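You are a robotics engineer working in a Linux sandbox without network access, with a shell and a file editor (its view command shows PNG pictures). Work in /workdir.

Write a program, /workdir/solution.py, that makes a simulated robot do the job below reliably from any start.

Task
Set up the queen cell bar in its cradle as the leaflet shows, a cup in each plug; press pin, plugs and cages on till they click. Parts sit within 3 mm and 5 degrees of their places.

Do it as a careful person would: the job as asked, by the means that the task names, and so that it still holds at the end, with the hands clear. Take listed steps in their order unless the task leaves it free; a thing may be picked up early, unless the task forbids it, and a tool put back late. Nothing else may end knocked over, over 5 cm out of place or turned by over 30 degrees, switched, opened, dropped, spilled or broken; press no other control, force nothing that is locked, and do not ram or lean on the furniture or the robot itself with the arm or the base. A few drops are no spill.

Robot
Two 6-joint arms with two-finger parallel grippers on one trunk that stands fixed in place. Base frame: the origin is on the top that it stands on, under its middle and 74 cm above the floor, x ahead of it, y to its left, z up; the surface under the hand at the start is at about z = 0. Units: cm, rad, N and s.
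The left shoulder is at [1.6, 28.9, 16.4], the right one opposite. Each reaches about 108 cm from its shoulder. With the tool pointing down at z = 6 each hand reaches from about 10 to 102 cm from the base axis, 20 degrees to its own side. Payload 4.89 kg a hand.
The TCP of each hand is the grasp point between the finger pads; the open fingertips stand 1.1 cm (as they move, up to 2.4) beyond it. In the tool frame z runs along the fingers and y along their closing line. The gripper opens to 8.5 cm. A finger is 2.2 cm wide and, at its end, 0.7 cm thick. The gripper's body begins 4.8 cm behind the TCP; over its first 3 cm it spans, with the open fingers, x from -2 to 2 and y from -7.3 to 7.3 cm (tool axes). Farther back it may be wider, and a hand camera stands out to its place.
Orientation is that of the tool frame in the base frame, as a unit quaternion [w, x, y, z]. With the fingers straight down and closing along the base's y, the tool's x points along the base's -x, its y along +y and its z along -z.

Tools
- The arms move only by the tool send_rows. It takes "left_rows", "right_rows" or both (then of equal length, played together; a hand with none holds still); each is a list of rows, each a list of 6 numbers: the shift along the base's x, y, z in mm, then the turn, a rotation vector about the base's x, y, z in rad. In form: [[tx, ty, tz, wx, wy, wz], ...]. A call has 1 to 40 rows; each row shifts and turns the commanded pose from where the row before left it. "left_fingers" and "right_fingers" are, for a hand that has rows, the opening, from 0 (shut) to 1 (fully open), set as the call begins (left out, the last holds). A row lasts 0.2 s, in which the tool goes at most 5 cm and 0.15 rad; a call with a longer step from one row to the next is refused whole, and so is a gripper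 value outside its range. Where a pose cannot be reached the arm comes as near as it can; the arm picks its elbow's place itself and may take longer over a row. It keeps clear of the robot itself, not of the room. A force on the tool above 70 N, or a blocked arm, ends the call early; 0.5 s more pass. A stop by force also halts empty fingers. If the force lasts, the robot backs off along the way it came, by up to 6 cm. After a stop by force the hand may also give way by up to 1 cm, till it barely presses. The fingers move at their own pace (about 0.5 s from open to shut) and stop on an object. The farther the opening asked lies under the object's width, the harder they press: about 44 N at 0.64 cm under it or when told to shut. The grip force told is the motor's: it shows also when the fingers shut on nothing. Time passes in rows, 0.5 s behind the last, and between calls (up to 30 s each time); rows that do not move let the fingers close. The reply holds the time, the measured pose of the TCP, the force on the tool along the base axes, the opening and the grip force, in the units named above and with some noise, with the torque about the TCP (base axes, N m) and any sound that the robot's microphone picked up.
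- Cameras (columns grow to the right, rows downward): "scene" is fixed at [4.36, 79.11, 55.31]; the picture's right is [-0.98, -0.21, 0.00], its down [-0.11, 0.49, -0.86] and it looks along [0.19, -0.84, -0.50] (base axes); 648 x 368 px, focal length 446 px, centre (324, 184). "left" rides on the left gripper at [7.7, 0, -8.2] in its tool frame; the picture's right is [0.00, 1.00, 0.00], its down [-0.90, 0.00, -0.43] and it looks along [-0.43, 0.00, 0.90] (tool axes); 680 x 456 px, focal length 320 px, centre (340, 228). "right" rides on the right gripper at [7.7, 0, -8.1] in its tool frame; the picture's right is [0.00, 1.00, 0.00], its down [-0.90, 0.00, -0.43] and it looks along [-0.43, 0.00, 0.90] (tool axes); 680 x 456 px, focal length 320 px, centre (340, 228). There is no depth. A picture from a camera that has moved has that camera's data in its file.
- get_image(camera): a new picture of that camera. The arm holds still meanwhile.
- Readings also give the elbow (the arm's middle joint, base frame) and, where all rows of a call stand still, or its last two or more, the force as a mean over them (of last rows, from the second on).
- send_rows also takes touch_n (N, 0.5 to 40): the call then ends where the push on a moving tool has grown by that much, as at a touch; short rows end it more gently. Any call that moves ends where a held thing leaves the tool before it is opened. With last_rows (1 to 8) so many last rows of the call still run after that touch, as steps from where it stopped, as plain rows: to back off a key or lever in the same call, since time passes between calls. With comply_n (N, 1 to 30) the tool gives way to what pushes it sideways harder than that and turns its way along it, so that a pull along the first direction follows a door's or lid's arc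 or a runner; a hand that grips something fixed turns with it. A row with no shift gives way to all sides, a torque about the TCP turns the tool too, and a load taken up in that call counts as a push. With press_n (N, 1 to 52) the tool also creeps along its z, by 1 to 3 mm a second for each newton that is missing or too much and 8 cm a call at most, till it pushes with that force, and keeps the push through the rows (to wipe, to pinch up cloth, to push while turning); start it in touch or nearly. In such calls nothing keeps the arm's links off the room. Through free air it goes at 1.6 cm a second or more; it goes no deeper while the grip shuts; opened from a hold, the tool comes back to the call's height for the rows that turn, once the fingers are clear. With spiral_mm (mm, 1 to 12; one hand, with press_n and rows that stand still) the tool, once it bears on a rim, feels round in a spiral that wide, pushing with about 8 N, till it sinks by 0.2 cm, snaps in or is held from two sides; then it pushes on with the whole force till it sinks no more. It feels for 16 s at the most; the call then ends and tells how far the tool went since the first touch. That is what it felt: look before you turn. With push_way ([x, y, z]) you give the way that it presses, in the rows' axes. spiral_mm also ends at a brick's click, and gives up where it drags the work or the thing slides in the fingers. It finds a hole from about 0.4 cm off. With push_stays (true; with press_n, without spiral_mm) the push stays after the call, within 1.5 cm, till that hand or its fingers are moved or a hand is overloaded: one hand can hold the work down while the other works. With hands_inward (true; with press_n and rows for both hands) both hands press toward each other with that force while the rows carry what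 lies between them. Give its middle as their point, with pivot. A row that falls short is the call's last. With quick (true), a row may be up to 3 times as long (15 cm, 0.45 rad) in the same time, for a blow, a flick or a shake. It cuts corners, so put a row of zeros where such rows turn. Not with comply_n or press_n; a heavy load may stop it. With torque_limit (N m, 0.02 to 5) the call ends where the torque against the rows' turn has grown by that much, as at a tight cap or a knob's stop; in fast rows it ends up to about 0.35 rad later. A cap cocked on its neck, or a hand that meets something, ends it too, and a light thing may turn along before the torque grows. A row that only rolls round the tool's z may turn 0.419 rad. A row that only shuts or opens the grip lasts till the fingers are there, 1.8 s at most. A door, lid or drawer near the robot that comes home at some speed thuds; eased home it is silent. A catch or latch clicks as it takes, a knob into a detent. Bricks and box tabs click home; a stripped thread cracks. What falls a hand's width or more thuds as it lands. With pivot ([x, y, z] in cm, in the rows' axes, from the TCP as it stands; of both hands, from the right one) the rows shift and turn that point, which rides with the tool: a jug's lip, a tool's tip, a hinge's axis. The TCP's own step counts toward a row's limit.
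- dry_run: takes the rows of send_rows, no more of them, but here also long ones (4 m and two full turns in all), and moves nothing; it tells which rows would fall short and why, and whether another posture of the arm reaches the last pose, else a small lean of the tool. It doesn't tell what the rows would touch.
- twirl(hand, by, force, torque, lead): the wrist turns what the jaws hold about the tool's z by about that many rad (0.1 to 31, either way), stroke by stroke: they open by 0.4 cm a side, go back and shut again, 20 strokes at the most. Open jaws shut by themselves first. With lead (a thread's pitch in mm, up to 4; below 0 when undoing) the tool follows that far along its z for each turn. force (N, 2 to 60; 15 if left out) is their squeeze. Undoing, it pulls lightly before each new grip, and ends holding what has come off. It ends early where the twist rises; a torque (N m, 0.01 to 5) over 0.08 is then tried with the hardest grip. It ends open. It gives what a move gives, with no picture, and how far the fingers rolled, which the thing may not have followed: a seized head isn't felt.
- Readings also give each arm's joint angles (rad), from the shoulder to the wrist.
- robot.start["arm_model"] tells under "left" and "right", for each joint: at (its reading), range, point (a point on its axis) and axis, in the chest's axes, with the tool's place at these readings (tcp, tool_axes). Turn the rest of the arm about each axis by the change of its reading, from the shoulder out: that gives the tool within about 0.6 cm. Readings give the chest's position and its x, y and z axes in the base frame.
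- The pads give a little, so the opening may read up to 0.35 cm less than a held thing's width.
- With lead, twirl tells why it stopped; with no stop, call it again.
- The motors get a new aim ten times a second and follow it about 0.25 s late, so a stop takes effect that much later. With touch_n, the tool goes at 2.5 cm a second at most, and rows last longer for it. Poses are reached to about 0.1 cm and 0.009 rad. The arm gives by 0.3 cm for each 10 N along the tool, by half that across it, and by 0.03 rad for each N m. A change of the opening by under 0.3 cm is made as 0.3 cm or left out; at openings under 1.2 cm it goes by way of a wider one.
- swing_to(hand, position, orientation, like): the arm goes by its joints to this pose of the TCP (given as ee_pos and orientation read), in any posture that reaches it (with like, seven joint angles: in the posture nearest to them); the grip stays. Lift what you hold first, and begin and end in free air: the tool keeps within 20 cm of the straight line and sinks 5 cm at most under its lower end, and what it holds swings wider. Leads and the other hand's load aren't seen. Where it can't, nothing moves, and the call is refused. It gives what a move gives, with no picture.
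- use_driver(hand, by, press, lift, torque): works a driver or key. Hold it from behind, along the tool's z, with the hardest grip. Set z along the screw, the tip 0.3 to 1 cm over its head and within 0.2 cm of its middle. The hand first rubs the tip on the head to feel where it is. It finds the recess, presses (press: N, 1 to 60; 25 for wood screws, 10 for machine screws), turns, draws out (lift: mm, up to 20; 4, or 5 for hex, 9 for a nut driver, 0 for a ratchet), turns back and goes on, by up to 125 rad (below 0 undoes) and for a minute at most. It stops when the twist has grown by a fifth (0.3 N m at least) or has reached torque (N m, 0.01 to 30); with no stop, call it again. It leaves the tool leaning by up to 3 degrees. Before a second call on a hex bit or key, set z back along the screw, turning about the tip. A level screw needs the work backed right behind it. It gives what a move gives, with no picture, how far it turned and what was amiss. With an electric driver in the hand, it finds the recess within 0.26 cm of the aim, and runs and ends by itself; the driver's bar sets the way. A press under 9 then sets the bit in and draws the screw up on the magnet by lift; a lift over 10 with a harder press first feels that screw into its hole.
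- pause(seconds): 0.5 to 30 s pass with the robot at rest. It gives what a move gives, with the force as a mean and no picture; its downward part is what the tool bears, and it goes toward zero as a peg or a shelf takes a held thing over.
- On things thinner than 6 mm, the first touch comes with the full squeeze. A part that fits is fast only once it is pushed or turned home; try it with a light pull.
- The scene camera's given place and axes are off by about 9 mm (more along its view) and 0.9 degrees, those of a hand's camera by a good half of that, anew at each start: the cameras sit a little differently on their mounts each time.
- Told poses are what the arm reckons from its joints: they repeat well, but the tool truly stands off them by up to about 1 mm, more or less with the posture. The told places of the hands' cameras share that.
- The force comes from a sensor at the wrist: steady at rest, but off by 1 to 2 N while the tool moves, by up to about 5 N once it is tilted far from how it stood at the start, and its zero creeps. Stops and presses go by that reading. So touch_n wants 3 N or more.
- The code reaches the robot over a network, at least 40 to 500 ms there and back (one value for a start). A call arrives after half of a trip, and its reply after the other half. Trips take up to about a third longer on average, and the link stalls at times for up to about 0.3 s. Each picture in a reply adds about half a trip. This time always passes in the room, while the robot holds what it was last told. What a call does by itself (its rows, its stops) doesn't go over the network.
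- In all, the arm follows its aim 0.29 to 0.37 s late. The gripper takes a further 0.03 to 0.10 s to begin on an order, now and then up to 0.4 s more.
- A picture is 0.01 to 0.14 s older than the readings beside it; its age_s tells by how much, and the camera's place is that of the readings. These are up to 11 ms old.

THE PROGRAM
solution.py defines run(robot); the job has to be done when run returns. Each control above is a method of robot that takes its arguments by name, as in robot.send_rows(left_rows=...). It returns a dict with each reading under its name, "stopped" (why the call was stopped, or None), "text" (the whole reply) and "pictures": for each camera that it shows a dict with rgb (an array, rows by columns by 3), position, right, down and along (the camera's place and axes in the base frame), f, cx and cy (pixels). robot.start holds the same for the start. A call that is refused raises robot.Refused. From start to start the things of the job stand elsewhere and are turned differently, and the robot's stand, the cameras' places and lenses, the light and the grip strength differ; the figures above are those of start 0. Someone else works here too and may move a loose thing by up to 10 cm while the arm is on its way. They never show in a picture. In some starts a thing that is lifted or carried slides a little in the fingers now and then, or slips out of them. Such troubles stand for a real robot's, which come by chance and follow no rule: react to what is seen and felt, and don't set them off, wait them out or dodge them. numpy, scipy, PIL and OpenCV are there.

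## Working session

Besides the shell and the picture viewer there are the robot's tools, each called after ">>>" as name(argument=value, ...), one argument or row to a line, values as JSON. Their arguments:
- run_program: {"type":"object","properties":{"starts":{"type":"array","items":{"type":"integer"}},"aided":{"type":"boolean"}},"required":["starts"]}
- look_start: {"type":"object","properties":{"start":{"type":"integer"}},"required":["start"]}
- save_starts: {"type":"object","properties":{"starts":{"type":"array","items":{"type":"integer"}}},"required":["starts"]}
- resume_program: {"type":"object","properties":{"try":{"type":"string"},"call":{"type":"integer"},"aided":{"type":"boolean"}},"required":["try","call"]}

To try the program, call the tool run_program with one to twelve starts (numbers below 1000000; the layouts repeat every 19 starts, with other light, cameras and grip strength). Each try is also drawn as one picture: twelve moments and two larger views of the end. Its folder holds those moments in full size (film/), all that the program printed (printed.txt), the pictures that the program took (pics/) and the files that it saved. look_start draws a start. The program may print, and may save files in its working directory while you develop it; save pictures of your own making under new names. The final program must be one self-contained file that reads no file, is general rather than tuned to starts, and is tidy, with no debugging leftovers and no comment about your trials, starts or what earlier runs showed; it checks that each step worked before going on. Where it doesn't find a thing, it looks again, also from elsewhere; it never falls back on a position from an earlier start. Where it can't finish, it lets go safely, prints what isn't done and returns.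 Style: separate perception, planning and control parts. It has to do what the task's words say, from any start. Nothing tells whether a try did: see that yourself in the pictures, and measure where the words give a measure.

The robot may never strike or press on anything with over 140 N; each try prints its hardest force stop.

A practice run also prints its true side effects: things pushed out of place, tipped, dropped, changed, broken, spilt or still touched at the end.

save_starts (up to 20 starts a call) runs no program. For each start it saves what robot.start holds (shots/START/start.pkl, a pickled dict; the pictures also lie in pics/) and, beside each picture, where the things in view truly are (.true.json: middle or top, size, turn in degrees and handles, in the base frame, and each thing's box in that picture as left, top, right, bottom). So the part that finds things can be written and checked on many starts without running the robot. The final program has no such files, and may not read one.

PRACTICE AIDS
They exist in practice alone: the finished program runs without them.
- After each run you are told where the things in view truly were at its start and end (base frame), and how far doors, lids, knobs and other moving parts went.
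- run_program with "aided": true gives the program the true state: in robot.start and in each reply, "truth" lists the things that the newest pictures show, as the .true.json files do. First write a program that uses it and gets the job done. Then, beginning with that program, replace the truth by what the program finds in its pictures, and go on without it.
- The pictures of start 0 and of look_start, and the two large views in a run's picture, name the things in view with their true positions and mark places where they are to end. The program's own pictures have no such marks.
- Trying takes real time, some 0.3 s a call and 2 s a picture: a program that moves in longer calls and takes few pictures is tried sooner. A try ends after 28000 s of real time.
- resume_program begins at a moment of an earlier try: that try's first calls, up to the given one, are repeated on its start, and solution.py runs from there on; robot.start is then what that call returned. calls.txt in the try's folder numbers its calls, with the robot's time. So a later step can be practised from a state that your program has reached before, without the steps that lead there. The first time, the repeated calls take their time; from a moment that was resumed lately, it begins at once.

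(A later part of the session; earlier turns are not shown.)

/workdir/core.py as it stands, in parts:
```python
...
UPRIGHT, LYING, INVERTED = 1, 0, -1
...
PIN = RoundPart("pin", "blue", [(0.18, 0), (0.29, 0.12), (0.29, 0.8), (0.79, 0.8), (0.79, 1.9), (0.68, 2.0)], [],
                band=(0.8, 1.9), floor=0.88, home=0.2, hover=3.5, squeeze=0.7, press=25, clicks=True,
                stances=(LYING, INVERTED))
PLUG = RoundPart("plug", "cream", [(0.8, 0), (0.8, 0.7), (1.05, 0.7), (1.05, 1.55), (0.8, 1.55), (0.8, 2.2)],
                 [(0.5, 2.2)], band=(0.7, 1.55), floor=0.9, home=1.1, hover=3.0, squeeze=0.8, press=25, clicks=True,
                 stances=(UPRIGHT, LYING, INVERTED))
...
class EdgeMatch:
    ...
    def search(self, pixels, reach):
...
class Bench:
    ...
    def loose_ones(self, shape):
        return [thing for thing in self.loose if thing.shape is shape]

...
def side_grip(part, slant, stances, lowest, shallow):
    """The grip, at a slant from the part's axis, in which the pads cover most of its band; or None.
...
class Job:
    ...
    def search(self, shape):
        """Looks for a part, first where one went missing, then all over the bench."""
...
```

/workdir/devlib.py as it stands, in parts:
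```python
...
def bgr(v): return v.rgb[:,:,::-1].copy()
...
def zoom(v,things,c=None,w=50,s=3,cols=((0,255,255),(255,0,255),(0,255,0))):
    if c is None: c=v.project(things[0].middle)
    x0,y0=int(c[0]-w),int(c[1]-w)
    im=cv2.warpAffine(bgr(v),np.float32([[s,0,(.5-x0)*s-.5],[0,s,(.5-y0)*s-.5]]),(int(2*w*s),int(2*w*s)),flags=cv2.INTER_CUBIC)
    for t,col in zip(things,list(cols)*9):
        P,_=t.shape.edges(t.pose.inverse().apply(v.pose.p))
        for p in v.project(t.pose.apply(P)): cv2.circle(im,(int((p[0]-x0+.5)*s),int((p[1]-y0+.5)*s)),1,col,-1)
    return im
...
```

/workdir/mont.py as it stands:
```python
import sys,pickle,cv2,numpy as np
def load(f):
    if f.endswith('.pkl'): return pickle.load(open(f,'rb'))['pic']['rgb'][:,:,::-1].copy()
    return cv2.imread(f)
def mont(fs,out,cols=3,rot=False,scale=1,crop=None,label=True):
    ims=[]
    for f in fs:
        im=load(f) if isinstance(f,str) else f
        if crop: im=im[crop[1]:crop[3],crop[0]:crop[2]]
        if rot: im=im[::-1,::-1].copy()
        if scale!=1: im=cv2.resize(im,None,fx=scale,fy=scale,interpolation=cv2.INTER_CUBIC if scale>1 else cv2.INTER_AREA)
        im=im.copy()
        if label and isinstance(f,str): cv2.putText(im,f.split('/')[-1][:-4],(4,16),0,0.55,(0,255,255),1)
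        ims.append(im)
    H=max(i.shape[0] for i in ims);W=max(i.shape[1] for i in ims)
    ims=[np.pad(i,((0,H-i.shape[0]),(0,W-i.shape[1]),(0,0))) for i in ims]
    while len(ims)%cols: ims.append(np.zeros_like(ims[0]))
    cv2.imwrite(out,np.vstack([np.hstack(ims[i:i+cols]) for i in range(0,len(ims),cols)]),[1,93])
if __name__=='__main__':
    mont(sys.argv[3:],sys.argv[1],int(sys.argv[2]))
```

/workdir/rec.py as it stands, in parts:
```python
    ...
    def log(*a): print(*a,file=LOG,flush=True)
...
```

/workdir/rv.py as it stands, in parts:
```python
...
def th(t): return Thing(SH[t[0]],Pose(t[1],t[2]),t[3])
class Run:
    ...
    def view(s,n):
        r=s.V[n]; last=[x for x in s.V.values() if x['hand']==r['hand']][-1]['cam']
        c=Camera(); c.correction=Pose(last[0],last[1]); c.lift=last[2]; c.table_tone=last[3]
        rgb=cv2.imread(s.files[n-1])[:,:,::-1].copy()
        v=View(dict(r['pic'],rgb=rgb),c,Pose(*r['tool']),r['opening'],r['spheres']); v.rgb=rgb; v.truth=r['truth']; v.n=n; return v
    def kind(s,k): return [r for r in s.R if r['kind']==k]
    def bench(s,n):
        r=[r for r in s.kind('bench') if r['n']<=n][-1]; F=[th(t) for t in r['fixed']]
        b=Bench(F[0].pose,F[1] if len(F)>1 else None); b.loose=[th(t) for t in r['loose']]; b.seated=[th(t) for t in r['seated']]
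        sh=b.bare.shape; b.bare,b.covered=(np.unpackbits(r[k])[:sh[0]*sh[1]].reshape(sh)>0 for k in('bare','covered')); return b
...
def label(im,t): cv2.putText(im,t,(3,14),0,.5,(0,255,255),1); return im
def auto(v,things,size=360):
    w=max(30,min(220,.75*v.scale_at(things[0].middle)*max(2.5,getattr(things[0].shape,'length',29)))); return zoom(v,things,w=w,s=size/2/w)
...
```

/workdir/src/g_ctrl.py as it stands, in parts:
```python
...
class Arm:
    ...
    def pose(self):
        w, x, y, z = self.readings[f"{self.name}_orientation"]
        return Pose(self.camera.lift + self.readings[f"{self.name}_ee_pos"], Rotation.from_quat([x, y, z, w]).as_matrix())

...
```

```bash
cd /workdir; cat > sm.py <<'E'
# summary of runs: in-hand errors of the guess, presses, setbacks
import sys,glob,re,numpy as np
for d in sorted(glob.glob(f'/workdir/runs/{sys.argv[1]}*')):
    print('==',d[14:])
    for l in open(d+'/log.txt'):
        l=l.rstrip()
        if 'locate_held' in l:
            f=lambda k:np.array(re.search(k+r' \[([^\]]*)\]',l).group(1).split(),float) if re.search(k+r' \[',l) else np.zeros(3)
            g,o=f('GUESS err'),f('off'); m=re.search(r'tilt (\d+)',l); tilt=int(m.group(1)) if m else -1
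            if np.linalg.norm(g)>.25 or np.linalg.norm(o*(1,0,.7,0,2,0))>.22 or tilt>2 and tilt<85: print(l[2:200])
        elif 'press_home' in l:
            h=float(re.search(r'h=(\S+)',l).group(1))
            if abs(h)>.25: print(l)
        elif re.search('SETBACK|SEARCH|RELOC|DRY|END',l) and 'no hand has room' not in l: print(l[:200])
        elif 'survey done' in l and l.count("'")!=28: print(l)
        elif 'calibrate' in l and float(l.split('corr')[0].split()[-1])<.72: print(l)
E
python sm.py 017
```

```text
== 017_start1
SETBACK 98.0 #19 it is not where it was seen
SEARCH bar [array([ 12.42, -19.19,   0.9 ])]
PLAN t=150.0 pin seat [ 37.52 -19.94   2.8 ] loose 1/13 9.4s right RELOC at [ 20.47 -44.03   0.79] st 0 m=2.61 g=-0.65 w=1.58 pick [-71.  60.] 1.50 o=2.9 place [-45.  60.] 1.76 o=2.9
PLAN t=685.9 cage seat [ 37.52 -10.44   3.6 ] loose 1/1 15.8s right RELOC at [ 33.63 -38.33   1.5 ] st 0 m=2.64 g=-1.05 w=7.22 pick [72.  0.] 1.74 o=8.5 place [45.  0.] 1.95 o=8.5
END 781.4 69 cpu 72
== 017_start2
survey done 89.7 ['bar', 'cage', 'cage', 'cage', 'cage', 'cup', 'cup', 'cup', 'cup', 'pin', 'plug', 'plug', 'plug', 'plug', 'plug']
locate_held #45 cup off [ 0.31  0.03 -0.41  0.    0.16  0.  ] sup 0.47 shown 1.00 0.3s err [-0.19  0.36  0.42] true [37.4, -1.5, 9.1] yaw -37.0 tilt 0 GUESS err [0.07 0.07 0.  ]
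locate_held #46 cup off [ 0.04  0.01 -0.06  0.    0.    0.  ] sup 0.49 shown 1.00 0.3s err [-0.28  0.45  0.44] true [37.7, -1.9, 8.8] yaw -37.0 tilt 9 GUESS err [-0.25  0.4   0.39]
  press_home h=0.29 clicked=False lateral [-0.13  0.22]
  press_home h=-0.51 clicked=True lateral [ 0.05 -0.01]
  press_home h=-0.64 clicked=True lateral [-0.06 -0.02]
PLAN t=672.4 cage seat [37.47  4.51  3.6 ] loose 1/2 18.2s right RELOC at [42.93 -4.23  1.5 ] st 0 m=1.97 g=-1.40 w=7.22 pick [6. 0.] 1.42 o=8.5 place [45.  0.] 1.95 o=8.5
END 773.5 65 cpu 60
== 017_start3
PLAN t=137.7 pin seat [32.5  -4.97  2.8 ] loose 1/13 8.3s right RELOC at [25.83 -6.35  0.79] st 0 m=3.78 g=0.07 w=1.58 pick [-6.  0.] 1.93 o=2.9 place [180.   0.] 1.78 o=2.9
locate_held #27 pin off [ 0.05  0.01 -0.29 -0.    0.05 -0.  ] sup 0.55 shown 1.00 0.4s err [-0.04  0.03  0.14] true [32.6, -4.8, 7.3] yaw 110.0 tilt 0 GUESS err [-0.08 -0.16 -0.04]
SETBACK 302.6 #32 the fingers shut to 1.36 cm on what should be 2.10 cm wide
PLAN t=661.1 cage seat [32.49 -1.47  3.6 ] loose 2/2 14.2s right RELOC at [ 35.29 -48.15   1.5 ] st 0 m=4.17 g=0.28 w=2.86 pick [-64.  -0.] 1.94 o=4.2 place [90.  0.] 1.94 o=4.2
PLAN t=763.0 cage seat [32.49  4.53  3.6 ] loose 1/1 10.8s right RELOC at [ 10.38 -10.53   1.5 ] st 0 m=3.89 g=0.24 w=2.86 pick [31. 15.] 1.71 o=4.2 place [90. 15.] 1.94 o=4.2
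END 857.3 72 cpu 68
== 017_start4
SETBACK 227.0 #28 the fingers shut to 1.37 cm on what should be 2.10 cm wide
  press_home h=-0.43 clicked=True lateral [0.04 0.09]
  press_home h=-0.35 clicked=True lateral [0.02 0.02]
  press_home h=-0.61 clicked=True lateral [0.05 0.06]
  press_home h=-0.29 clicked=True lateral [-0.09 -0.02]
PLAN t=602.0 cage seat [37.53 -0.54  3.6 ] loose 1/1 15.6s right RELOC at [ 31.24 -44.39   1.5 ] st 0 m=4.14 g=0.24 w=2.86 pick [-21.  15.] 1.95 o=4.2 place [45. 15.] 1.95 o=4.2
END 697.6 65 cpu 64
== 017_start5
PLAN t=135.2 pin seat [32.55 -4.97  2.8 ] loose 1/13 8.5s right RELOC at [ 18.07 -28.75   0.79] st 0 m=3.32 g=-0.16 w=1.58 pick [108.  30.] 1.54 o=2.9 place [45. 30.] 1.95 o=2.9
locate_held #24 pin off [-0.25 -0.05  0.15  0.    0.   -0.  ] sup 0.62 shown 1.00 0.4s err [ 0.1   0.05 -0.32] true [20.1, -4.0, 4.9] yaw 129.0 tilt 90 GUESS err [-0.04 -0.02 -0.07]
PLAN t=627.5 cage seat [32.54 -1.47  3.6 ] loose 2/2 17.5s right RELOC at [ 31.87 -34.     1.5 ] st 0 m=3.98 g=0.28 w=2.86 pick [72.  0.] 1.76 o=4.2 place [90.  0.] 1.94 o=4.2
PLAN t=721.7 cage seat [32.54  4.53  3.6 ] loose 1/1 10.4s left RELOC at [ 8.43 -6.72  1.5 ] st 0 m=3.31 g=0.12 w=2.86 pick [-96.  30.] 1.24 o=3.5 place [-45.  30.] 1.95 o=4.2
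END 835.9 70 cpu 71
== 017_start6
SEARCH pin [array([ 42.6 , -14.86,   0.79])]
SEARCH pin [array([ 42.6 , -14.85,   0.79])]
SEARCH pin [array([ 42.59, -14.87,   0.79])]
SEARCH pin [array([ 42.62, -14.84,   0.79])]
SEARCH pin [array([ 42.6 , -14.86,   0.79])]
SEARCH pin [array([ 42.57, -14.84,   0.79])]
SEARCH pin [array([ 42.59, -14.85,   0.79])]
SEARCH pin [array([ 42.59, -14.85,   0.79])]
SEARCH pin [array([ 42.61, -14.87,   0.79])]
SEARCH pin [array([ 42.6 , -14.84,   0.79])]
SEARCH pin [array([ 42.6 , -14.82,   0.79])]
END 285.2 34 cpu 127
== 017_start7
SETBACK 258.1 #27 it is not seen in its seat
SEARCH pin [array([ 37.44, -10.01,   2.8 ])]
END 477.7 60 cpu 29
== 017_start9
PLAN t=130.2 pin seat [37.54  0.01  2.8 ] loose 1/13 12.3s left RELOC at [ 42.63 -13.76   0.79] st 0 m=1.36 g=-0.25 w=1.58 pick [-151.  -35.] -0.33 o=2.2 place [-45. -35.] 1.95 o=2.9
SETBACK 149.4 #22 it lies otherwise than planned for
PLAN t=149.4 pin seat [37.54  0.01  2.8 ] loose 1/13 13.1s right RELOC at [ 43.28 -13.42   0.79] st 0 m=1.99 g=0.07 w=1.58 pick [28.  0.] -0.03 o=2.2 place [45. -0.] 1.95 o=2.9
SETBACK 174.5 #23 it lies otherwise than planned for
PLAN t=174.5 pin seat [37.54  0.01  2.8 ] loose 1/13 11.9s right RELOC at [ 42.64 -13.77   0.79] st 0 m=1.47 g=-0.16 w=1.58 pick [28. 30.] -0.28 o=2.9 place [90. 30.] 1.91 o=2.9
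SETBACK 285.1 #30 it is not where it was seen
locate_held #56 cage off [-0.27  0.02  0.15  0.   -0.02  0.  ] sup 0.76 shown 1.00 0.3s err [ 0.07 -0.04 -0.19] true [37.3, -9.5, 12.6] yaw 76.0 tilt 1 GUESS err [ 0.08 -0.04  0.11]
  press_home h=-0.45 clicked=True lateral [0.23 0.04]
  press_home h=-0.43 clicked=True lateral [0.02 0.08]
PLAN t=754.6 cage seat [37.55  9.51  3.6 ] loose 1/1 16.5s left RELOC at [ 20.17 -30.04   1.5 ] st 0 m=3.60 g=0.12 w=2.86 pick [-21.  30.] 1.53 o=4.2 place [-45.  30.] 1.95 o=4.2
locate_held #68 cage off [-0.2   0.    0.16  0.   -0.01  0.  ] sup 0.76 shown 1.00 0.3s err [ 0.11  0.02 -0.19] true [37.4, 9.5, 12.6] yaw 14.0 tilt 1 GUESS err [0.11 0.02 0.06]
END 855.6 69 cpu 100
```

```bash
cd /workdir; awk '/PLAN.*pin/{f=1} f{print} /SEARCH/{f=0}' runs/017_start7/log.txt | cut -c1-300 | sed 's/stopped in row//; s/the force on the tool changed by as much as was asked.*/TOUCH/; s/.push_way.: .0, 0, -1.//'; python rv.py 017_start7 23 24 25 26 27
```

```text
PLAN t=144.2 pin seat [ 37.44 -10.01   2.8 ] loose 1/13 9.6s right seat at [ 50.82 -38.16   0.79] st 0 m=0.99 g=-1.43 w=1.58 pick [ 92. -25.] 1.77 o=2.9 place [75. 65.] 0.64 o=2.9
    send 171.4 right {'right_fingers': 0.3388235294117647} -> [8.47, -13.31, 60.03] F [-0.2, 0.7, -0.2] w 2.91 0.0 {} 
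  locate_resting #23 pin off [ 0. -0.  0.  0.  0. -0.] sup 0.69 shown 1.00 0.1s err [ 0.01  0.03 -0.01] true [50.8, -38.1, 0.8] yaw 92.0 tilt 90 
    send 181.5 right {'touch_n': 6} -> [50.87, -39.91, 3.74] F [0.8, -0.1, -0.2] w 2.91 0.0 {} 
    send 183.7 right {'touch_n': 5} -> [50.89, -39.96, 2.78] F [1.1, 0.3, -0.6] w 2.91 0.1 {} 
    send 185.1 right {'touch_n': 5} -> [50.78, -39.99, 2.69] F [1.0, -0.3, -0.7] w 2.91 0.0 {} 
    send 186.9 right {'right_fingers': 0.1035294117647059} -> [50.78, -39.99, 2.69] F [1.1, -0.1, -0.4] w 1.6 24.6 {} 
  locate_held #24 pin off [ 0.01  0.07 -0.01 -0.    0.03 -0.  ] sup 0.65 shown 1.00 0.4s err [-0.08 -0.04  0.14] true [37.4, -10.0, 7.2] yaw 72.0 tilt 2 GUESS err [-0.   -0.03  0.11] 
    send 199.1 right {'touch_n': 4} -> [37.78, -8.09, 6.86] F [1.3, 0.9, -1.4] w 1.6 24.3 {} 
    send 205.4 right {'touch_n': 4} -> [37.84, -8.16, 6.44] F [1.6, 1.0, 0.2] w 1.6 24.6 {}  6 (right hand): TOUCH
    send 221.7 right {'spiral_mm': 3, 'press_n': 25.0, } -> [37.68, -8.43, 5.88] F [2.9, 0.9, 0.8] w 1.6 24.4 {'the right tool went since the first touch': [-0.16, -0.27, -0.53]}  3 (right hand): it sank and bears again, or is held from two sides; the commanded po
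    send 224.1 right {'press_n': 25.0, } -> [37.68, -8.43, 5.7] F [1.0, -1.7, 25.0] w 1.6 24.4 {} 
    send 226.6 right {'press_n': 32.5, } -> [37.68, -8.47, 5.55] F [-0.1, -3.9, 31.5] w 1.6 24.0 {} 
    send 228.9 right {'press_n': 40.0, } -> [37.69, -8.48, 5.52] F [-0.8, -4.7, 41.4] w 1.6 24.6 {} 
  press_home h=-0.19 clicked=False lateral [-0.14 -0.34]
    send 231.6 right {'right_fingers': 0.3388235294117647} -> [37.69, -8.48, 5.56] F [2.1, 1.6, -1.3] w 2.88 0.2 {} 
  locate_seated #25 pin off [-0.   -0.01  0.69  0.    0.    0.  ] sup 0.33 shown 1.00 0.0s err [0.35 0.99 0.09] true [37.1, -11.0, 4.4] yaw -162.0 tilt 90 
    send 251.0 right {'right_fingers': 1.0} -> [29.7, -10.07, 7.1] F [1.9, 1.6, -2.0] w 8.48 0.1 {} 
  locate_seated #26 pin off [-0.01  0.   -0.19 -0.   -0.01 -0.  ] sup 0.26 shown 1.00 0.0s err [ 0.34  0.97 -0.79] true [37.1, -11.0, 4.4] yaw -162.0 tilt 90 
  locate_seated #27 pin off [ 0.01  0.    0.05 -0.    0.01 -0.  ] sup 0.23 shown 1.00 0.0s err [ 0.34  1.01 -0.55] true [37.1, -11.0, 4.4] yaw -162.0 tilt 90 
SETBACK 258.1 #27 it is not seen in its seat
SEARCH pin [array([ 37.44, -10.01,   2.8 ])]
```

View /workdir/v/m.jpg

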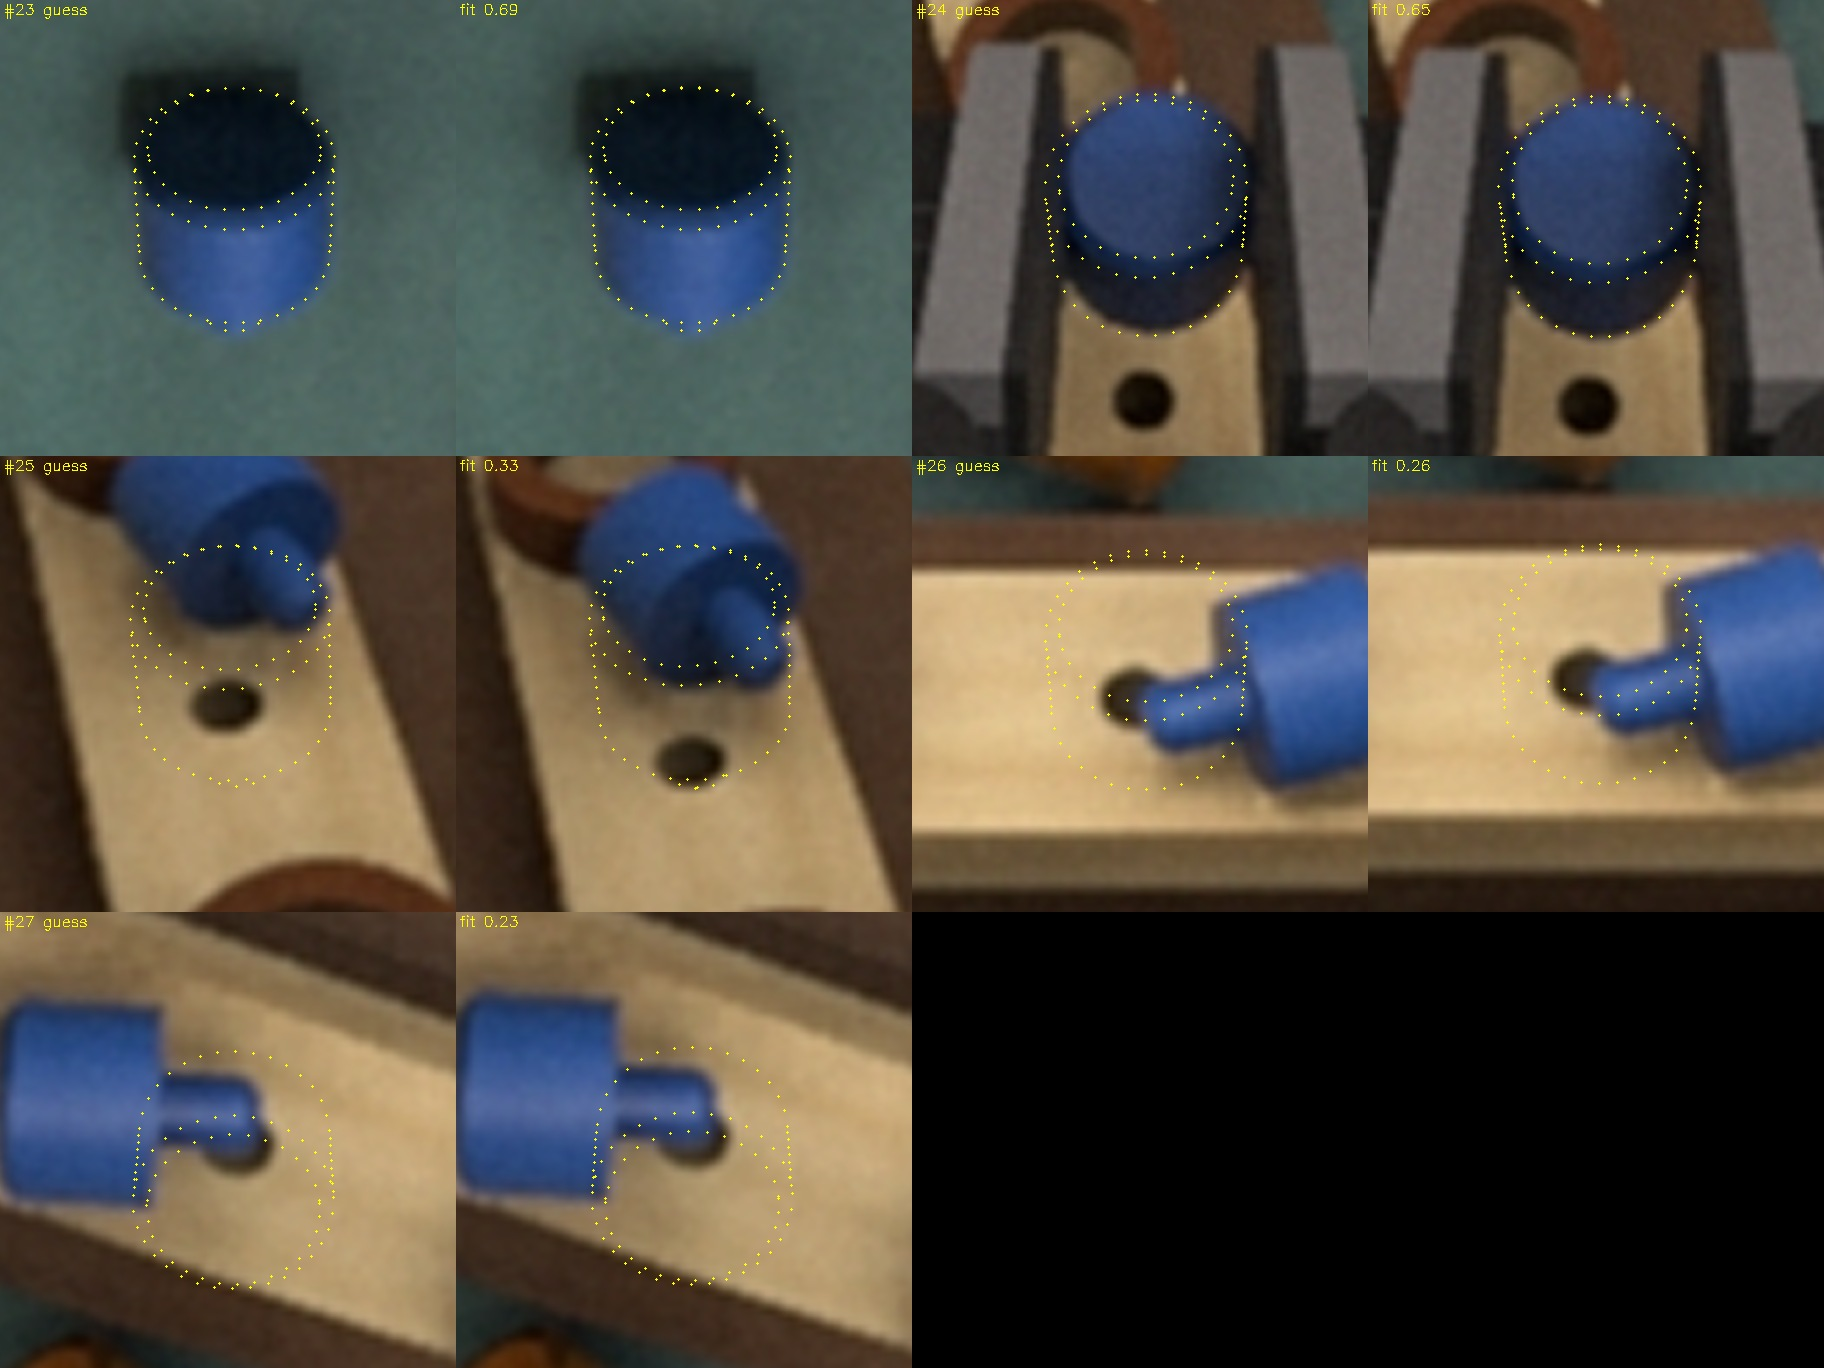

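```bash
cd /workdir; cat > seg.sh <<'E'
#!/bin/bash
# seg.sh run startpattern endpattern
for d in runs/$1*; do echo == $d; awk "/$2/{f=1} f{print} /$3/{f=0}" $d/log.txt | sed -E 's/stopped in row [0-9]+ \([a-z]+ hand\): //; s/the force on the tool changed by as much as was asked.*/TOUCH/; s/.push_way.: .0, 0, -1.//; s/it sank and bears.*/SANK/; s/.the [a-z]+ tool went since the first touch.:/went/; s/    send//; s/(right|left) //; s/[{}'"'"']//g' | cut -c1-${4:-200}; done
E
chmod +x seg.sh; for s in 1 2 3 4 5 9; do ./seg.sh 017_start$s 'locate_held.*pin.*tilt [0-9] ' press_home; grep "PLAN.*pin.* seat at" runs/017_start$s/log.txt | cut -c60-; done; python - <<'E'
from devlib import *
for lowest in (0.88,0.6,0.4):
  print(lowest,[(d,round(float(np.exp(g.merit/.7)),2)) for d in (15,30,45,55,60,65,70,75,80) if (g:=side_grip(PIN,np.radians(d),(LYING,),lowest,0.1))])
E
```

```text
== runs/017_start1
  locate_held #28 pin off [ 0.   -0.04 -0.05  0.    0.06 -0.  ] sup 0.64 shown 1.00 0.4s err [-0.08  0.02  0.1 ] true [37.6, -19.9, 7.2] yaw -109.0 tilt 0 GUESS err [-0.03  0.    0.06] 
 230.1 touch_n: 4 -> [38.06, -21.8, 6.89] F [0.4, -0.3, -1.4] w 1.56 27.1  
 235.3 touch_n: 4 -> [38.07, -21.86, 6.37] F [-0.2, -0.9, 0.3] w 1.56 26.7  TOUCH
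 244.2 spiral_mm: 3, press_n: 25.0,  -> [38.05, -21.99, 5.49] F [-0.4, -1.1, 1.2] w 1.56 26.6 went [-0.01, -0.1, -0.82], heard: snap SANK
  press_home h=-0.20 clicked=True lateral [-0.02 -0.15]
s right seat at [ 21.8  -10.31   0.79] st 0 m=0.84 g=-1.43 w=1.58 pick [-46. -25.] 1.73 o=2.9 place [-75.  65.] 0.54 o=2.9
== runs/017_start2
  locate_held #24 pin off [ 0.04  0.02 -0.21  0.    0.06  0.  ] sup 0.67 shown 1.00 0.4s err [ 0.   -0.08  0.09] true [37.5, -5.0, 7.3] yaw -76.0 tilt 0 GUESS err [-0.04  0.01 -0.05] 
 173.2 touch_n: 4 -> [38.03, -6.88, 6.72] F [1.1, 1.0, 0.0] w 1.6 27.8  
 179.1 touch_n: 4 -> [38.03, -6.88, 6.3] F [0.6, 1.5, 0.2] w 1.6 28.4  TOUCH
 191.6 spiral_mm: 3, press_n: 25.0,  -> [38.15, -6.91, 5.46] F [0.6, 2.1, 1.3] w 1.6 28.4 went [0.12, -0.01, -0.78], heard: snap SANK
  press_home h=-0.16 clicked=True lateral [ 0.12 -0.01]
eft seat at [ 37.34 -39.09   0.79] st 0 m=0.72 g=-1.43 w=1.58 pick [-57. -25.] 1.68 o=2.9 place [-75.  65.] 0.47 o=2.9
== runs/017_start3
  locate_held #27 pin off [ 0.05  0.01 -0.29 -0.    0.05 -0.  ] sup 0.55 shown 1.00 0.4s err [-0.04  0.03  0.14] true [32.6, -4.8, 7.3] yaw 110.0 tilt 0 GUESS err [-0.08 -0.16 -0.04] 
 227.3 touch_n: 4 -> [32.95, -3.32, 6.79] F [2.6, -0.3, -0.3] w 1.56 24.5  
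 231.8 touch_n: 4 -> [32.93, -3.35, 6.34] F [2.8, -0.5, 0.5] w 1.56 24.3  TOUCH
 238.1 spiral_mm: 3, press_n: 25.0,  -> [32.91, -3.16, 5.59] F [4.0, -1.6, 2.4] w 1.56 24.4 went [-0.05, 0.18, -0.68], heard: snap SANK
  press_home h=0.03 clicked=True lateral [-0.06  0.18]
ight seat at [47.98 20.7   0.79] st 0 m=1.13 g=-1.43 w=1.58 pick [ -0. -25.] 1.89 o=2.9 place [75. 65.] 0.66 o=2.9
== runs/017_start4
  locate_held #23 pin off [-0.03  0.01  0.05 -0.   -0.1  -0.  ] sup 0.53 shown 1.00 0.3s err [ 0.03  0.04 -0.06] true [37.5, -10.1, 7.3] yaw 74.0 tilt 1 GUESS err [ 0.02 -0.04  0.02] 
 153.5 touch_n: 4 -> [38.03, -8.15, 6.81] F [1.2, -2.8, 2.5] w 1.6 25.5  
 155.3 touch_n: 4 -> [38.03, -8.15, 6.35] F [1.4, -2.8, 3.8] w 1.6 24.6  TOUCH
 159.7 spiral_mm: 3, press_n: 25.0,  -> [38.07, -8.08, 5.49] F [2.7, -3.6, 5.0] w 1.6 24.9 went [0.03, 0.07, -0.78], heard: snap SANK
  press_home h=-0.18 clicked=True lateral [0.05 0.11]
3s left seat at [ 24.91 -32.85   0.79] st 0 m=0.49 g=-1.43 w=1.58 pick [-72. -25.] 1.55 o=2.9 place [75. 65.] 0.36 o=2.9
== runs/017_start5
  locate_held #27 pin off [ 0.02 -0.03 -0.05  0.    0.03  0.  ] sup 0.62 shown 1.00 0.4s err [-0.01 -0.03  0.06] true [32.6, -4.9, 7.3] yaw 155.0 tilt 1 GUESS err [-0.04 -0.03  0.01] 
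 205.6 touch_n: 4 -> [33.03, -3.02, 6.85] F [0.3, 0.4, 0.5] w 1.56 43.8  
 207.7 touch_n: 4 -> [32.99, -3.03, 6.29] F [-0.1, 0.8, 2.0] w 1.56 43.1  TOUCH
 215.8 spiral_mm: 3, press_n: 25.0,  -> [32.93, -2.86, 5.56] F [0.3, 0.2, 2.8] w 1.56 43.3 went [-0.04, 0.14, -0.71], heard: snap SANK
  press_home h=-0.11 clicked=True lateral [-0.09  0.16]
ight seat at [19.1  -3.23  0.79] st 0 m=1.16 g=-1.43 w=1.58 pick [ 46. -25.] 1.92 o=2.9 place [75. 65.] 0.66 o=2.9
== runs/017_start9
  locate_held #28 pin off [ 0.02 -0.02 -0.08 -0.    0.02 -0.  ] sup 0.71 shown 1.00 0.4s err [-0.    0.01 -0.  ] true [37.6, 0.0, 7.4] yaw 26.0 tilt 0 GUESS err [-0.03 -0.02 -0.06] 
 256.7 touch_n: 4 -> [38.06, 1.85, 6.84] F [-0.1, -2.7, 0.7] w 1.61 26.9  
 262.7 touch_n: 4 -> [38.07, 1.84, 6.32] F [-0.1, -3.1, 1.1] w 1.61 26.4  TOUCH
 272.7 spiral_mm: 3, press_n: 25.0,  -> [37.91, 1.9, 5.53] F [0.4, -4.2, 2.3] w 1.56 27.3 went [-0.17, 0.05, -0.78], heard: snap SANK
  press_home h=-0.17 clicked=True lateral [-0.2   0.05]
ight seat at [ 23.44 -12.02   0.79] st 0 m=0.95 g=-1.43 w=1.58 pick [-91. -25.] 1.74 o=2.9 place [75. 65.] 0.64 o=2.9
0.88 [(15, 0.47), (65, 0.25), (70, 0.49), (75, 0.77), (80, 0.81)]
0.6 [(15, 0.75), (30, 0.44), (45, 0.24), (55, 0.23), (60, 0.33), (65, 0.49), (70, 0.74), (75, 0.98), (80, 1.05)]
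0.4 [(15, 0.94), (30, 0.64), (45, 0.44), (55, 0.42), (60, 0.52), (65, 0.69), (70, 0.88), (75, 1.05), (80, 1.1)]
```

```bash
cd /workdir; cat > t9.py <<'E'
from rv import *
R=Run('017_start6'); b=R.bench(23); v=R.view(24); pin=b.loose_ones(PIN)[0]; print(pin.pose.p,pin.pose.axis)
R9=Run('017_start9'); ims=[zoom(v,[pin],w=100,s=2.5)]
for n in (22,23,24):
    v=R9.view(n); ims.append(label(zoom(v,R9.bench(n).loose_ones(PIN),w=100,s=2.5),str(n)))
for r,n in (('017_start1',19),('017_start9',30)):
    R9=Run(r); v=R9.view(n); ims.append(label(cv2.resize(bgr(v),(500,500)),r))
for r,n in (('017_start3',32),('017_start3',33)):
    R9=Run(r); v=R9.view(n); ims.append(label(cv2.resize(bgr(v),(500,500)),r))
mont(ims,'v/m.jpg',4)
E
python t9.py; ./seg.sh 017_start3 'locate_resting #3[12]' 'SETBACK|locate_held'; ./seg.sh 017_start4 'locate_resting #2[78]' 'SETBACK|locate_held'; grep -B3 -A3 SETBACK runs/017_start1/log.txt | cut -c1-200;  grep -B3 -A3 'SETBACK.*#30' runs/017_start9/log.txt | cut -c1-200
```

```text
[ 43.549 -15.165   0.79 ] [-0.951  0.31   0.   ]
== runs/017_start3
  locate_resting #32 plug off [-0. -0.  0.  0.  0. -0.] sup 0.86 shown 1.00 0.0s err [0.02 0.09 0.  ] true [29.2, 25.5, 1.1] yaw 119.0 tilt 0 
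 296.3 touch_n: 6 -> [29.28, 25.68, 4.3] F [0.0, -0.5, -0.1] w 3.43 0.0  
 300.9 touch_n: 5 -> [29.28, 25.61, 3.33] F [0.0, -0.6, 0.1] w 3.43 0.0  
 302.6 right_fingers: 0.15294117647058825 -> [29.28, 25.61, 3.32] F [0.1, -0.4, 0.1] w 1.36 0.3  
SETBACK 302.6 #32 the fingers shut to 1.36 cm on what should be 2.10 cm wide
== runs/017_start4
  locate_resting #28 plug off [-0.  0.  0. -0. -0. -0.] sup 0.84 shown 1.00 0.0s err [-0.01 -0.06  0.  ] true [23.4, 15.5, 1.1] yaw -111.0 tilt 0 
 216.7 left_fingers: 0.4 -> [23.33, 15.44, 9.32] F [-0.8, -0.5, 0.6] w 3.46 0.0  
 220.3 touch_n: 6 -> [23.39, 15.53, 4.21] F [-0.1, -0.3, 1.0] w 3.46 0.1  
 225.4 touch_n: 5 -> [23.4, 15.5, 3.31] F [-0.9, -0.6, 0.8] w 3.46 0.1  
 227.0 left_fingers: 0.15294117647058825 -> [23.4, 15.5, 3.3] F [-0.1, -0.4, 0.7] w 1.37 0.1  
SETBACK 227.0 #28 the fingers shut to 1.37 cm on what should be 2.10 cm wide
survey done 88.2 ['bar', 'cage', 'cage', 'cage', 'cage', 'cup', 'cup', 'cup', 'cup', 'pin', 'plug', 'plug', 'plug', 'plug']
PLAN t=88.2 bar seat [ 37.52 -19.94   2.6 ] loose 1/14 0.2s left seat at [ 12.42 -19.19   0.9 ] st 1 m=3.81 g=-0.00 w=2.5 pick [17.  0.] 1.88 o=3.8 place [-90.   0.] 1.94 o=3.8
    send 94.5 left {'left_fingers': 0.44705882352941173} -> [37.49, -20.31, 11.21] F [-1.0, 0.6, -0.2] w 3.8 0.1 {} 
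SETBACK 98.0 #19 it is not where it was seen
SEARCH bar [array([ 12.42, -19.19,   0.9 ])]
    send 102.7 left {'left_fingers': 1.0} -> [17.12, -21.9, 21.34] F [-0.1, -1.7, 0.5] w 8.53 0.1 {} 
PLAN t=102.7 bar seat [ 37.52 -19.94   2.6 ] loose 1/14 0.1s right seat at [13.08 -9.71  0.9 ] st 1 m=3.84 g=-0.00 w=2.5 pick [17.  0.] 1.94 o=3.8 place [90.  0.] 1.90 o=3.8
  locate_seated #29 pin off [ 0.01  0.03  0.07 -0.02  0.01 -0.  ] sup 0.72 shown 1.00 0.0s err [-0.01  0.03  0.07] true [37.5, 0.0, 3.8] yaw 24.0 tilt 2 
PLAN t=276.3 plug seat [37.52 -9.49  3.7 ] loose 4/12 1.9s right seat at [53.05 28.19  1.1 ] st 1 m=3.41 g=-0.48 w=2.1 pick [45.  0.] 1.95 o=3.4 place [-0.  0.] 1.94 o=3.4
    send 285.1 right {'right_fingers': 0.4} -> [53.04, 28.19, 9.31] F [0.1, 0.0, 0.0] w 3.36 0.0 {} 
SETBACK 285.1 #30 it is not where it was seen
PLAN t=285.1 plug seat [37.52 -9.49  3.7 ] loose 4/12 1.8s right seat at [48.29 23.08  1.1 ] st 1 m=3.41 g=-0.48 w=2.1 pick [45.  0.] 1.95 o=3.4 place [-0.  0.] 1.94 o=3.4
  locate_resting #31 plug off [ 0.  0.  0.  0.  0. -0.] sup 0.88 shown 1.00 0.1s err [ 0.09 -0.02  0.  ] true [48.2, 23.1, 1.1] yaw 178.0 tilt 0 
    send 293.6 right {'touch_n': 6} -> [48.32, 23.08, 4.32] F [-0.2, 0.3, 0.3] w 3.36 0.0 {} 
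```

View /workdir/v/m.jpg

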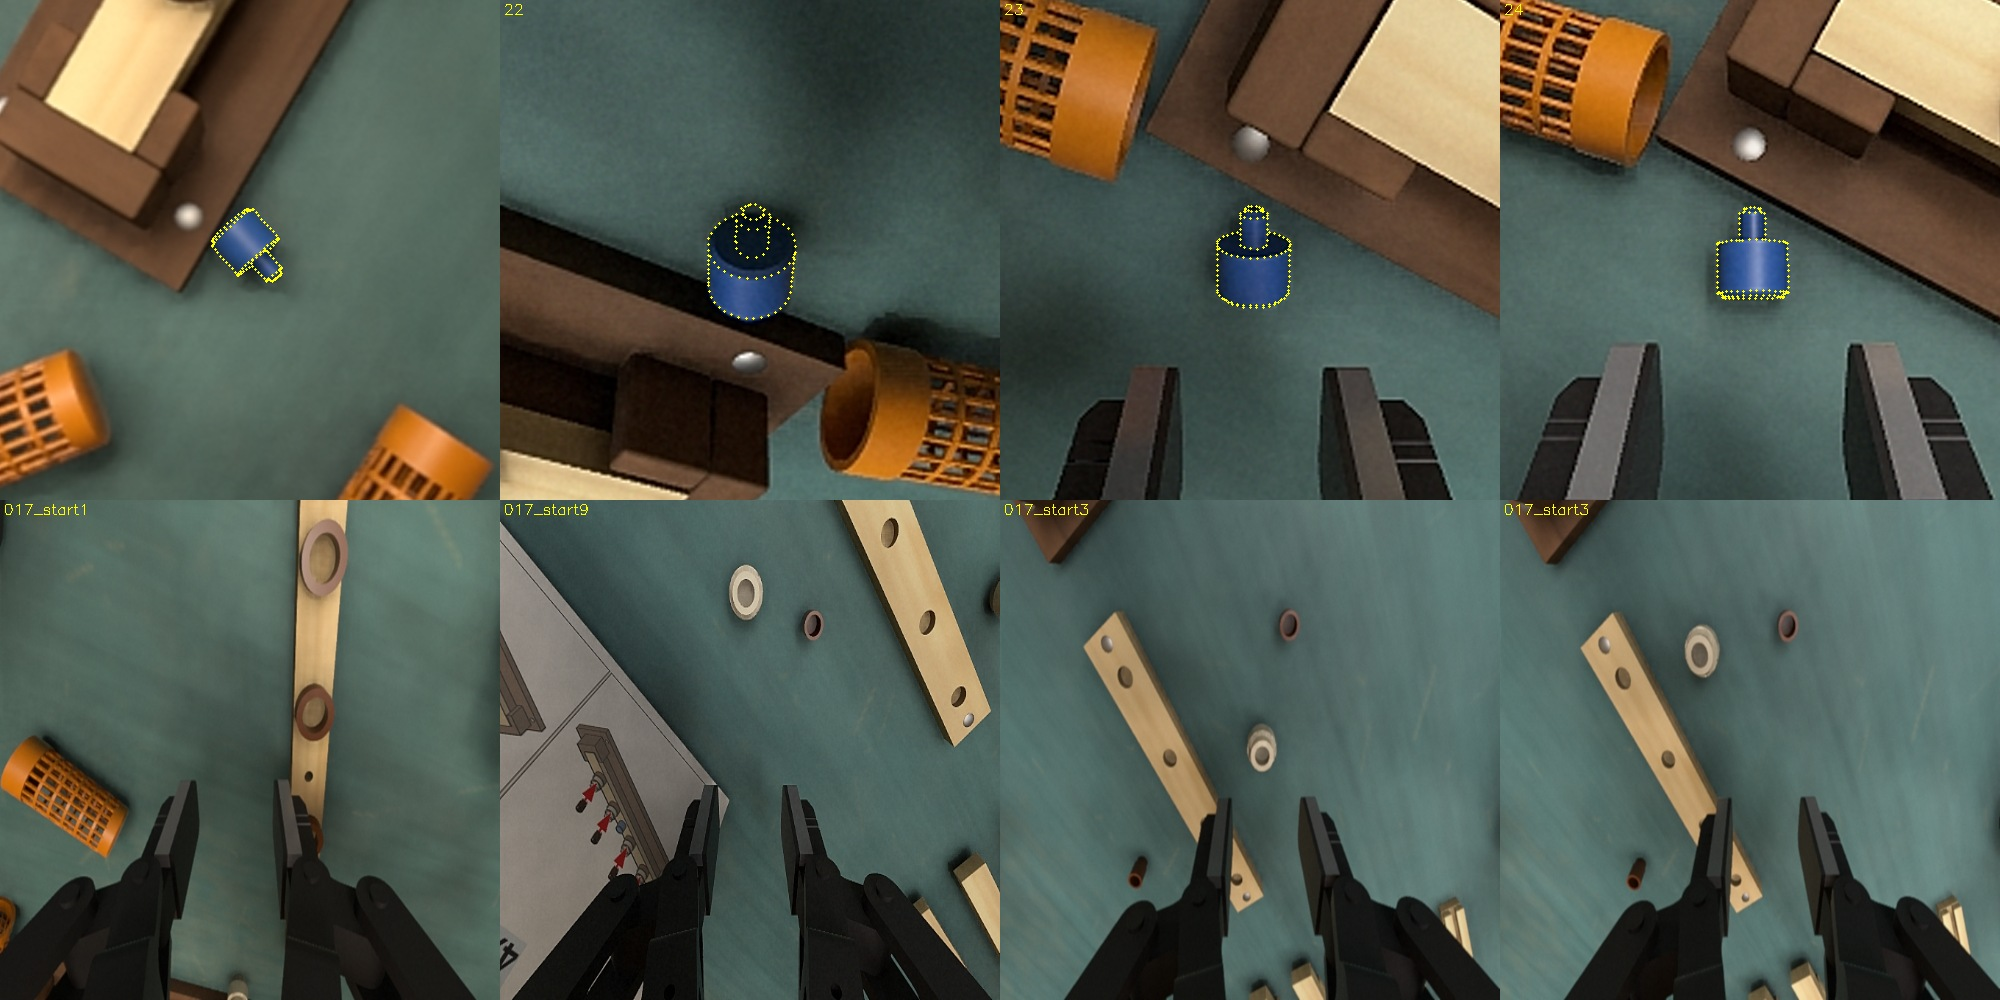

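```bash
cd /workdir; ./seg.sh 017_start4 'locate_held.*cage.*tilt [0-9] ' press_home 150 | grep -v locate_held | head -14; ./seg.sh 017_start2 'locate_held #4[6]' 'locate_seated' 170; grep -h "locate_seated" runs/017*/log.txt | awk '{print $3}' | sort | uniq -c;  cat > t9.py <<'E'
from rv import *
R=Run('017_start2'); b=R.bench(20); 
T={tuple(x['centre']) for r in R.V.values() if r['n']<20 for x in r['truth'] if x['name']=='cup plug'}
f=[p for p in b.loose_ones(PLUG) if min(np.linalg.norm(p.middle-t) for t in T)>1][0]; print(f.middle,f.stance,f.detail)
ims=[]
for r in R.kind('bench'):
    if any(np.allclose(t[1],f.pose.p) for t in r['loose']): ims.append(zoom(R.view(r['n']),[f],w=60,s=4)); break
for n in (45,46):
    L=[r for r in R.kind('locate_held') if r['n']==n][0]; ims.append(auto(R.view(n),[th(L['thing']),th(L['found'])],480))
mont(ims,'v/m.jpg',4)
E
python t9.py
```

```text
== runs/017_start4
 502.5 touch_n: 4 -> [38.22, -20.71, 10.26] F [-1.0, 3.9, 0.1] w 2.93 28.6  
 507.5 touch_n: 4 -> [38.22, -20.75, 9.13] F [-1.2, 4.1, 1.4] w 2.93 28.7  TOUCH
 509.6 press_n: 25.0,  -> [38.24, -20.75, 8.74] F [-2.2, 2.5, 15.4] w 2.93 28.5 heard: snap 
  press_home h=-0.35 clicked=True lateral [0.02 0.02]
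 549.5 touch_n: 4 -> [38.66, -12.91, 10.74] F [1.3, 1.5, 0.3] w 2.93 28.6  
 552.4 touch_n: 4 -> [38.67, -12.91, 9.51] F [1.4, 1.6, 1.9] w 2.93 27.9  TOUCH
 554.5 press_n: 25.0,  -> [38.71, -12.85, 8.94] F [0.5, 3.7, 18.5] w 2.93 28.6 heard: snap 
  press_home h=-0.61 clicked=True lateral [0.05 0.06]
 589.6 touch_n: 4 -> [36.23, -6.45, 10.44] F [2.3, 2.0, 0.0] w 2.93 28.0  
 595.8 touch_n: 4 -> [36.2, -6.57, 9.35] F [1.9, 2.4, 1.0] w 2.93 28.7  TOUCH
 597.9 press_n: 25.0,  -> [36.13, -6.55, 9.03] F [2.8, 1.2, 22.9] w 2.93 28.3 heard: snap 
  press_home h=-0.29 clicked=True lateral [-0.09 -0.02]
 679.1 touch_n: 4 -> [38.41, 0.45, 10.56] F [2.0, 1.3, 0.2] w 2.85 27.8  
== runs/017_start2
  locate_held #46 cup off [ 0.04  0.01 -0.06  0.    0.    0.  ] sup 0.49 shown 1.00 0.3s err [-0.28  0.45  0.44] true [37.7, -1.9, 8.8] yaw -37.0 tilt 9 GUESS err [-0.25 
 474.4 touch_n: 4 -> [37.54, -1.64, 9.16] F [0.6, -0.2, 0.8] w 1.2 18.0  
 479.9 touch_n: 4 -> [37.56, -1.65, 9.02] F [0.4, -0.6, 0.7] w 1.2 17.6  TOUCH
 496.8 spiral_mm: 3, press_n: 6.0,  -> [37.42, -1.49, 8.46] F [0.2, 0.2, 0.0] w 1.15 17.7 went [-0.16, 0.14, -0.56] SANK
 499.1 press_n: 6.0,  -> [37.4, -1.48, 8.39] F [-1.4, 1.6, 7.1] w 1.15 17.8  
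 501.4 press_n: 7.800000000000001,  -> [37.42, -1.47, 8.36] F [-3.4, 2.9, 7.8] w 1.15 18.4  
 503.7 press_n: 9.600000000000001,  -> [37.38, -1.44, 8.33] F [-2.3, 2.5, 9.6] w 1.15 18.1  
  press_home h=0.29 clicked=False lateral [-0.13  0.22]
 505.8 left_fingers: 0.2917647058823529 -> [37.37, -1.43, 8.33] F [0.1, 0.0, 0.3] w 2.48 0.1  
  locate_seated #47 cup off [-0.   -0.01  0.24  0.    0.    0.  ] sup 0.73 shown 1.00 0.0s err [-0.12  0.11  0.19] true [37.6, -1.6, 6.2] yaw -34.0 tilt 1 
      8 bar
     24 cage
     25 cup
      9 pin
     24 plug
[29.097 65.36   1.05 ] 0 6.250255237706961
```

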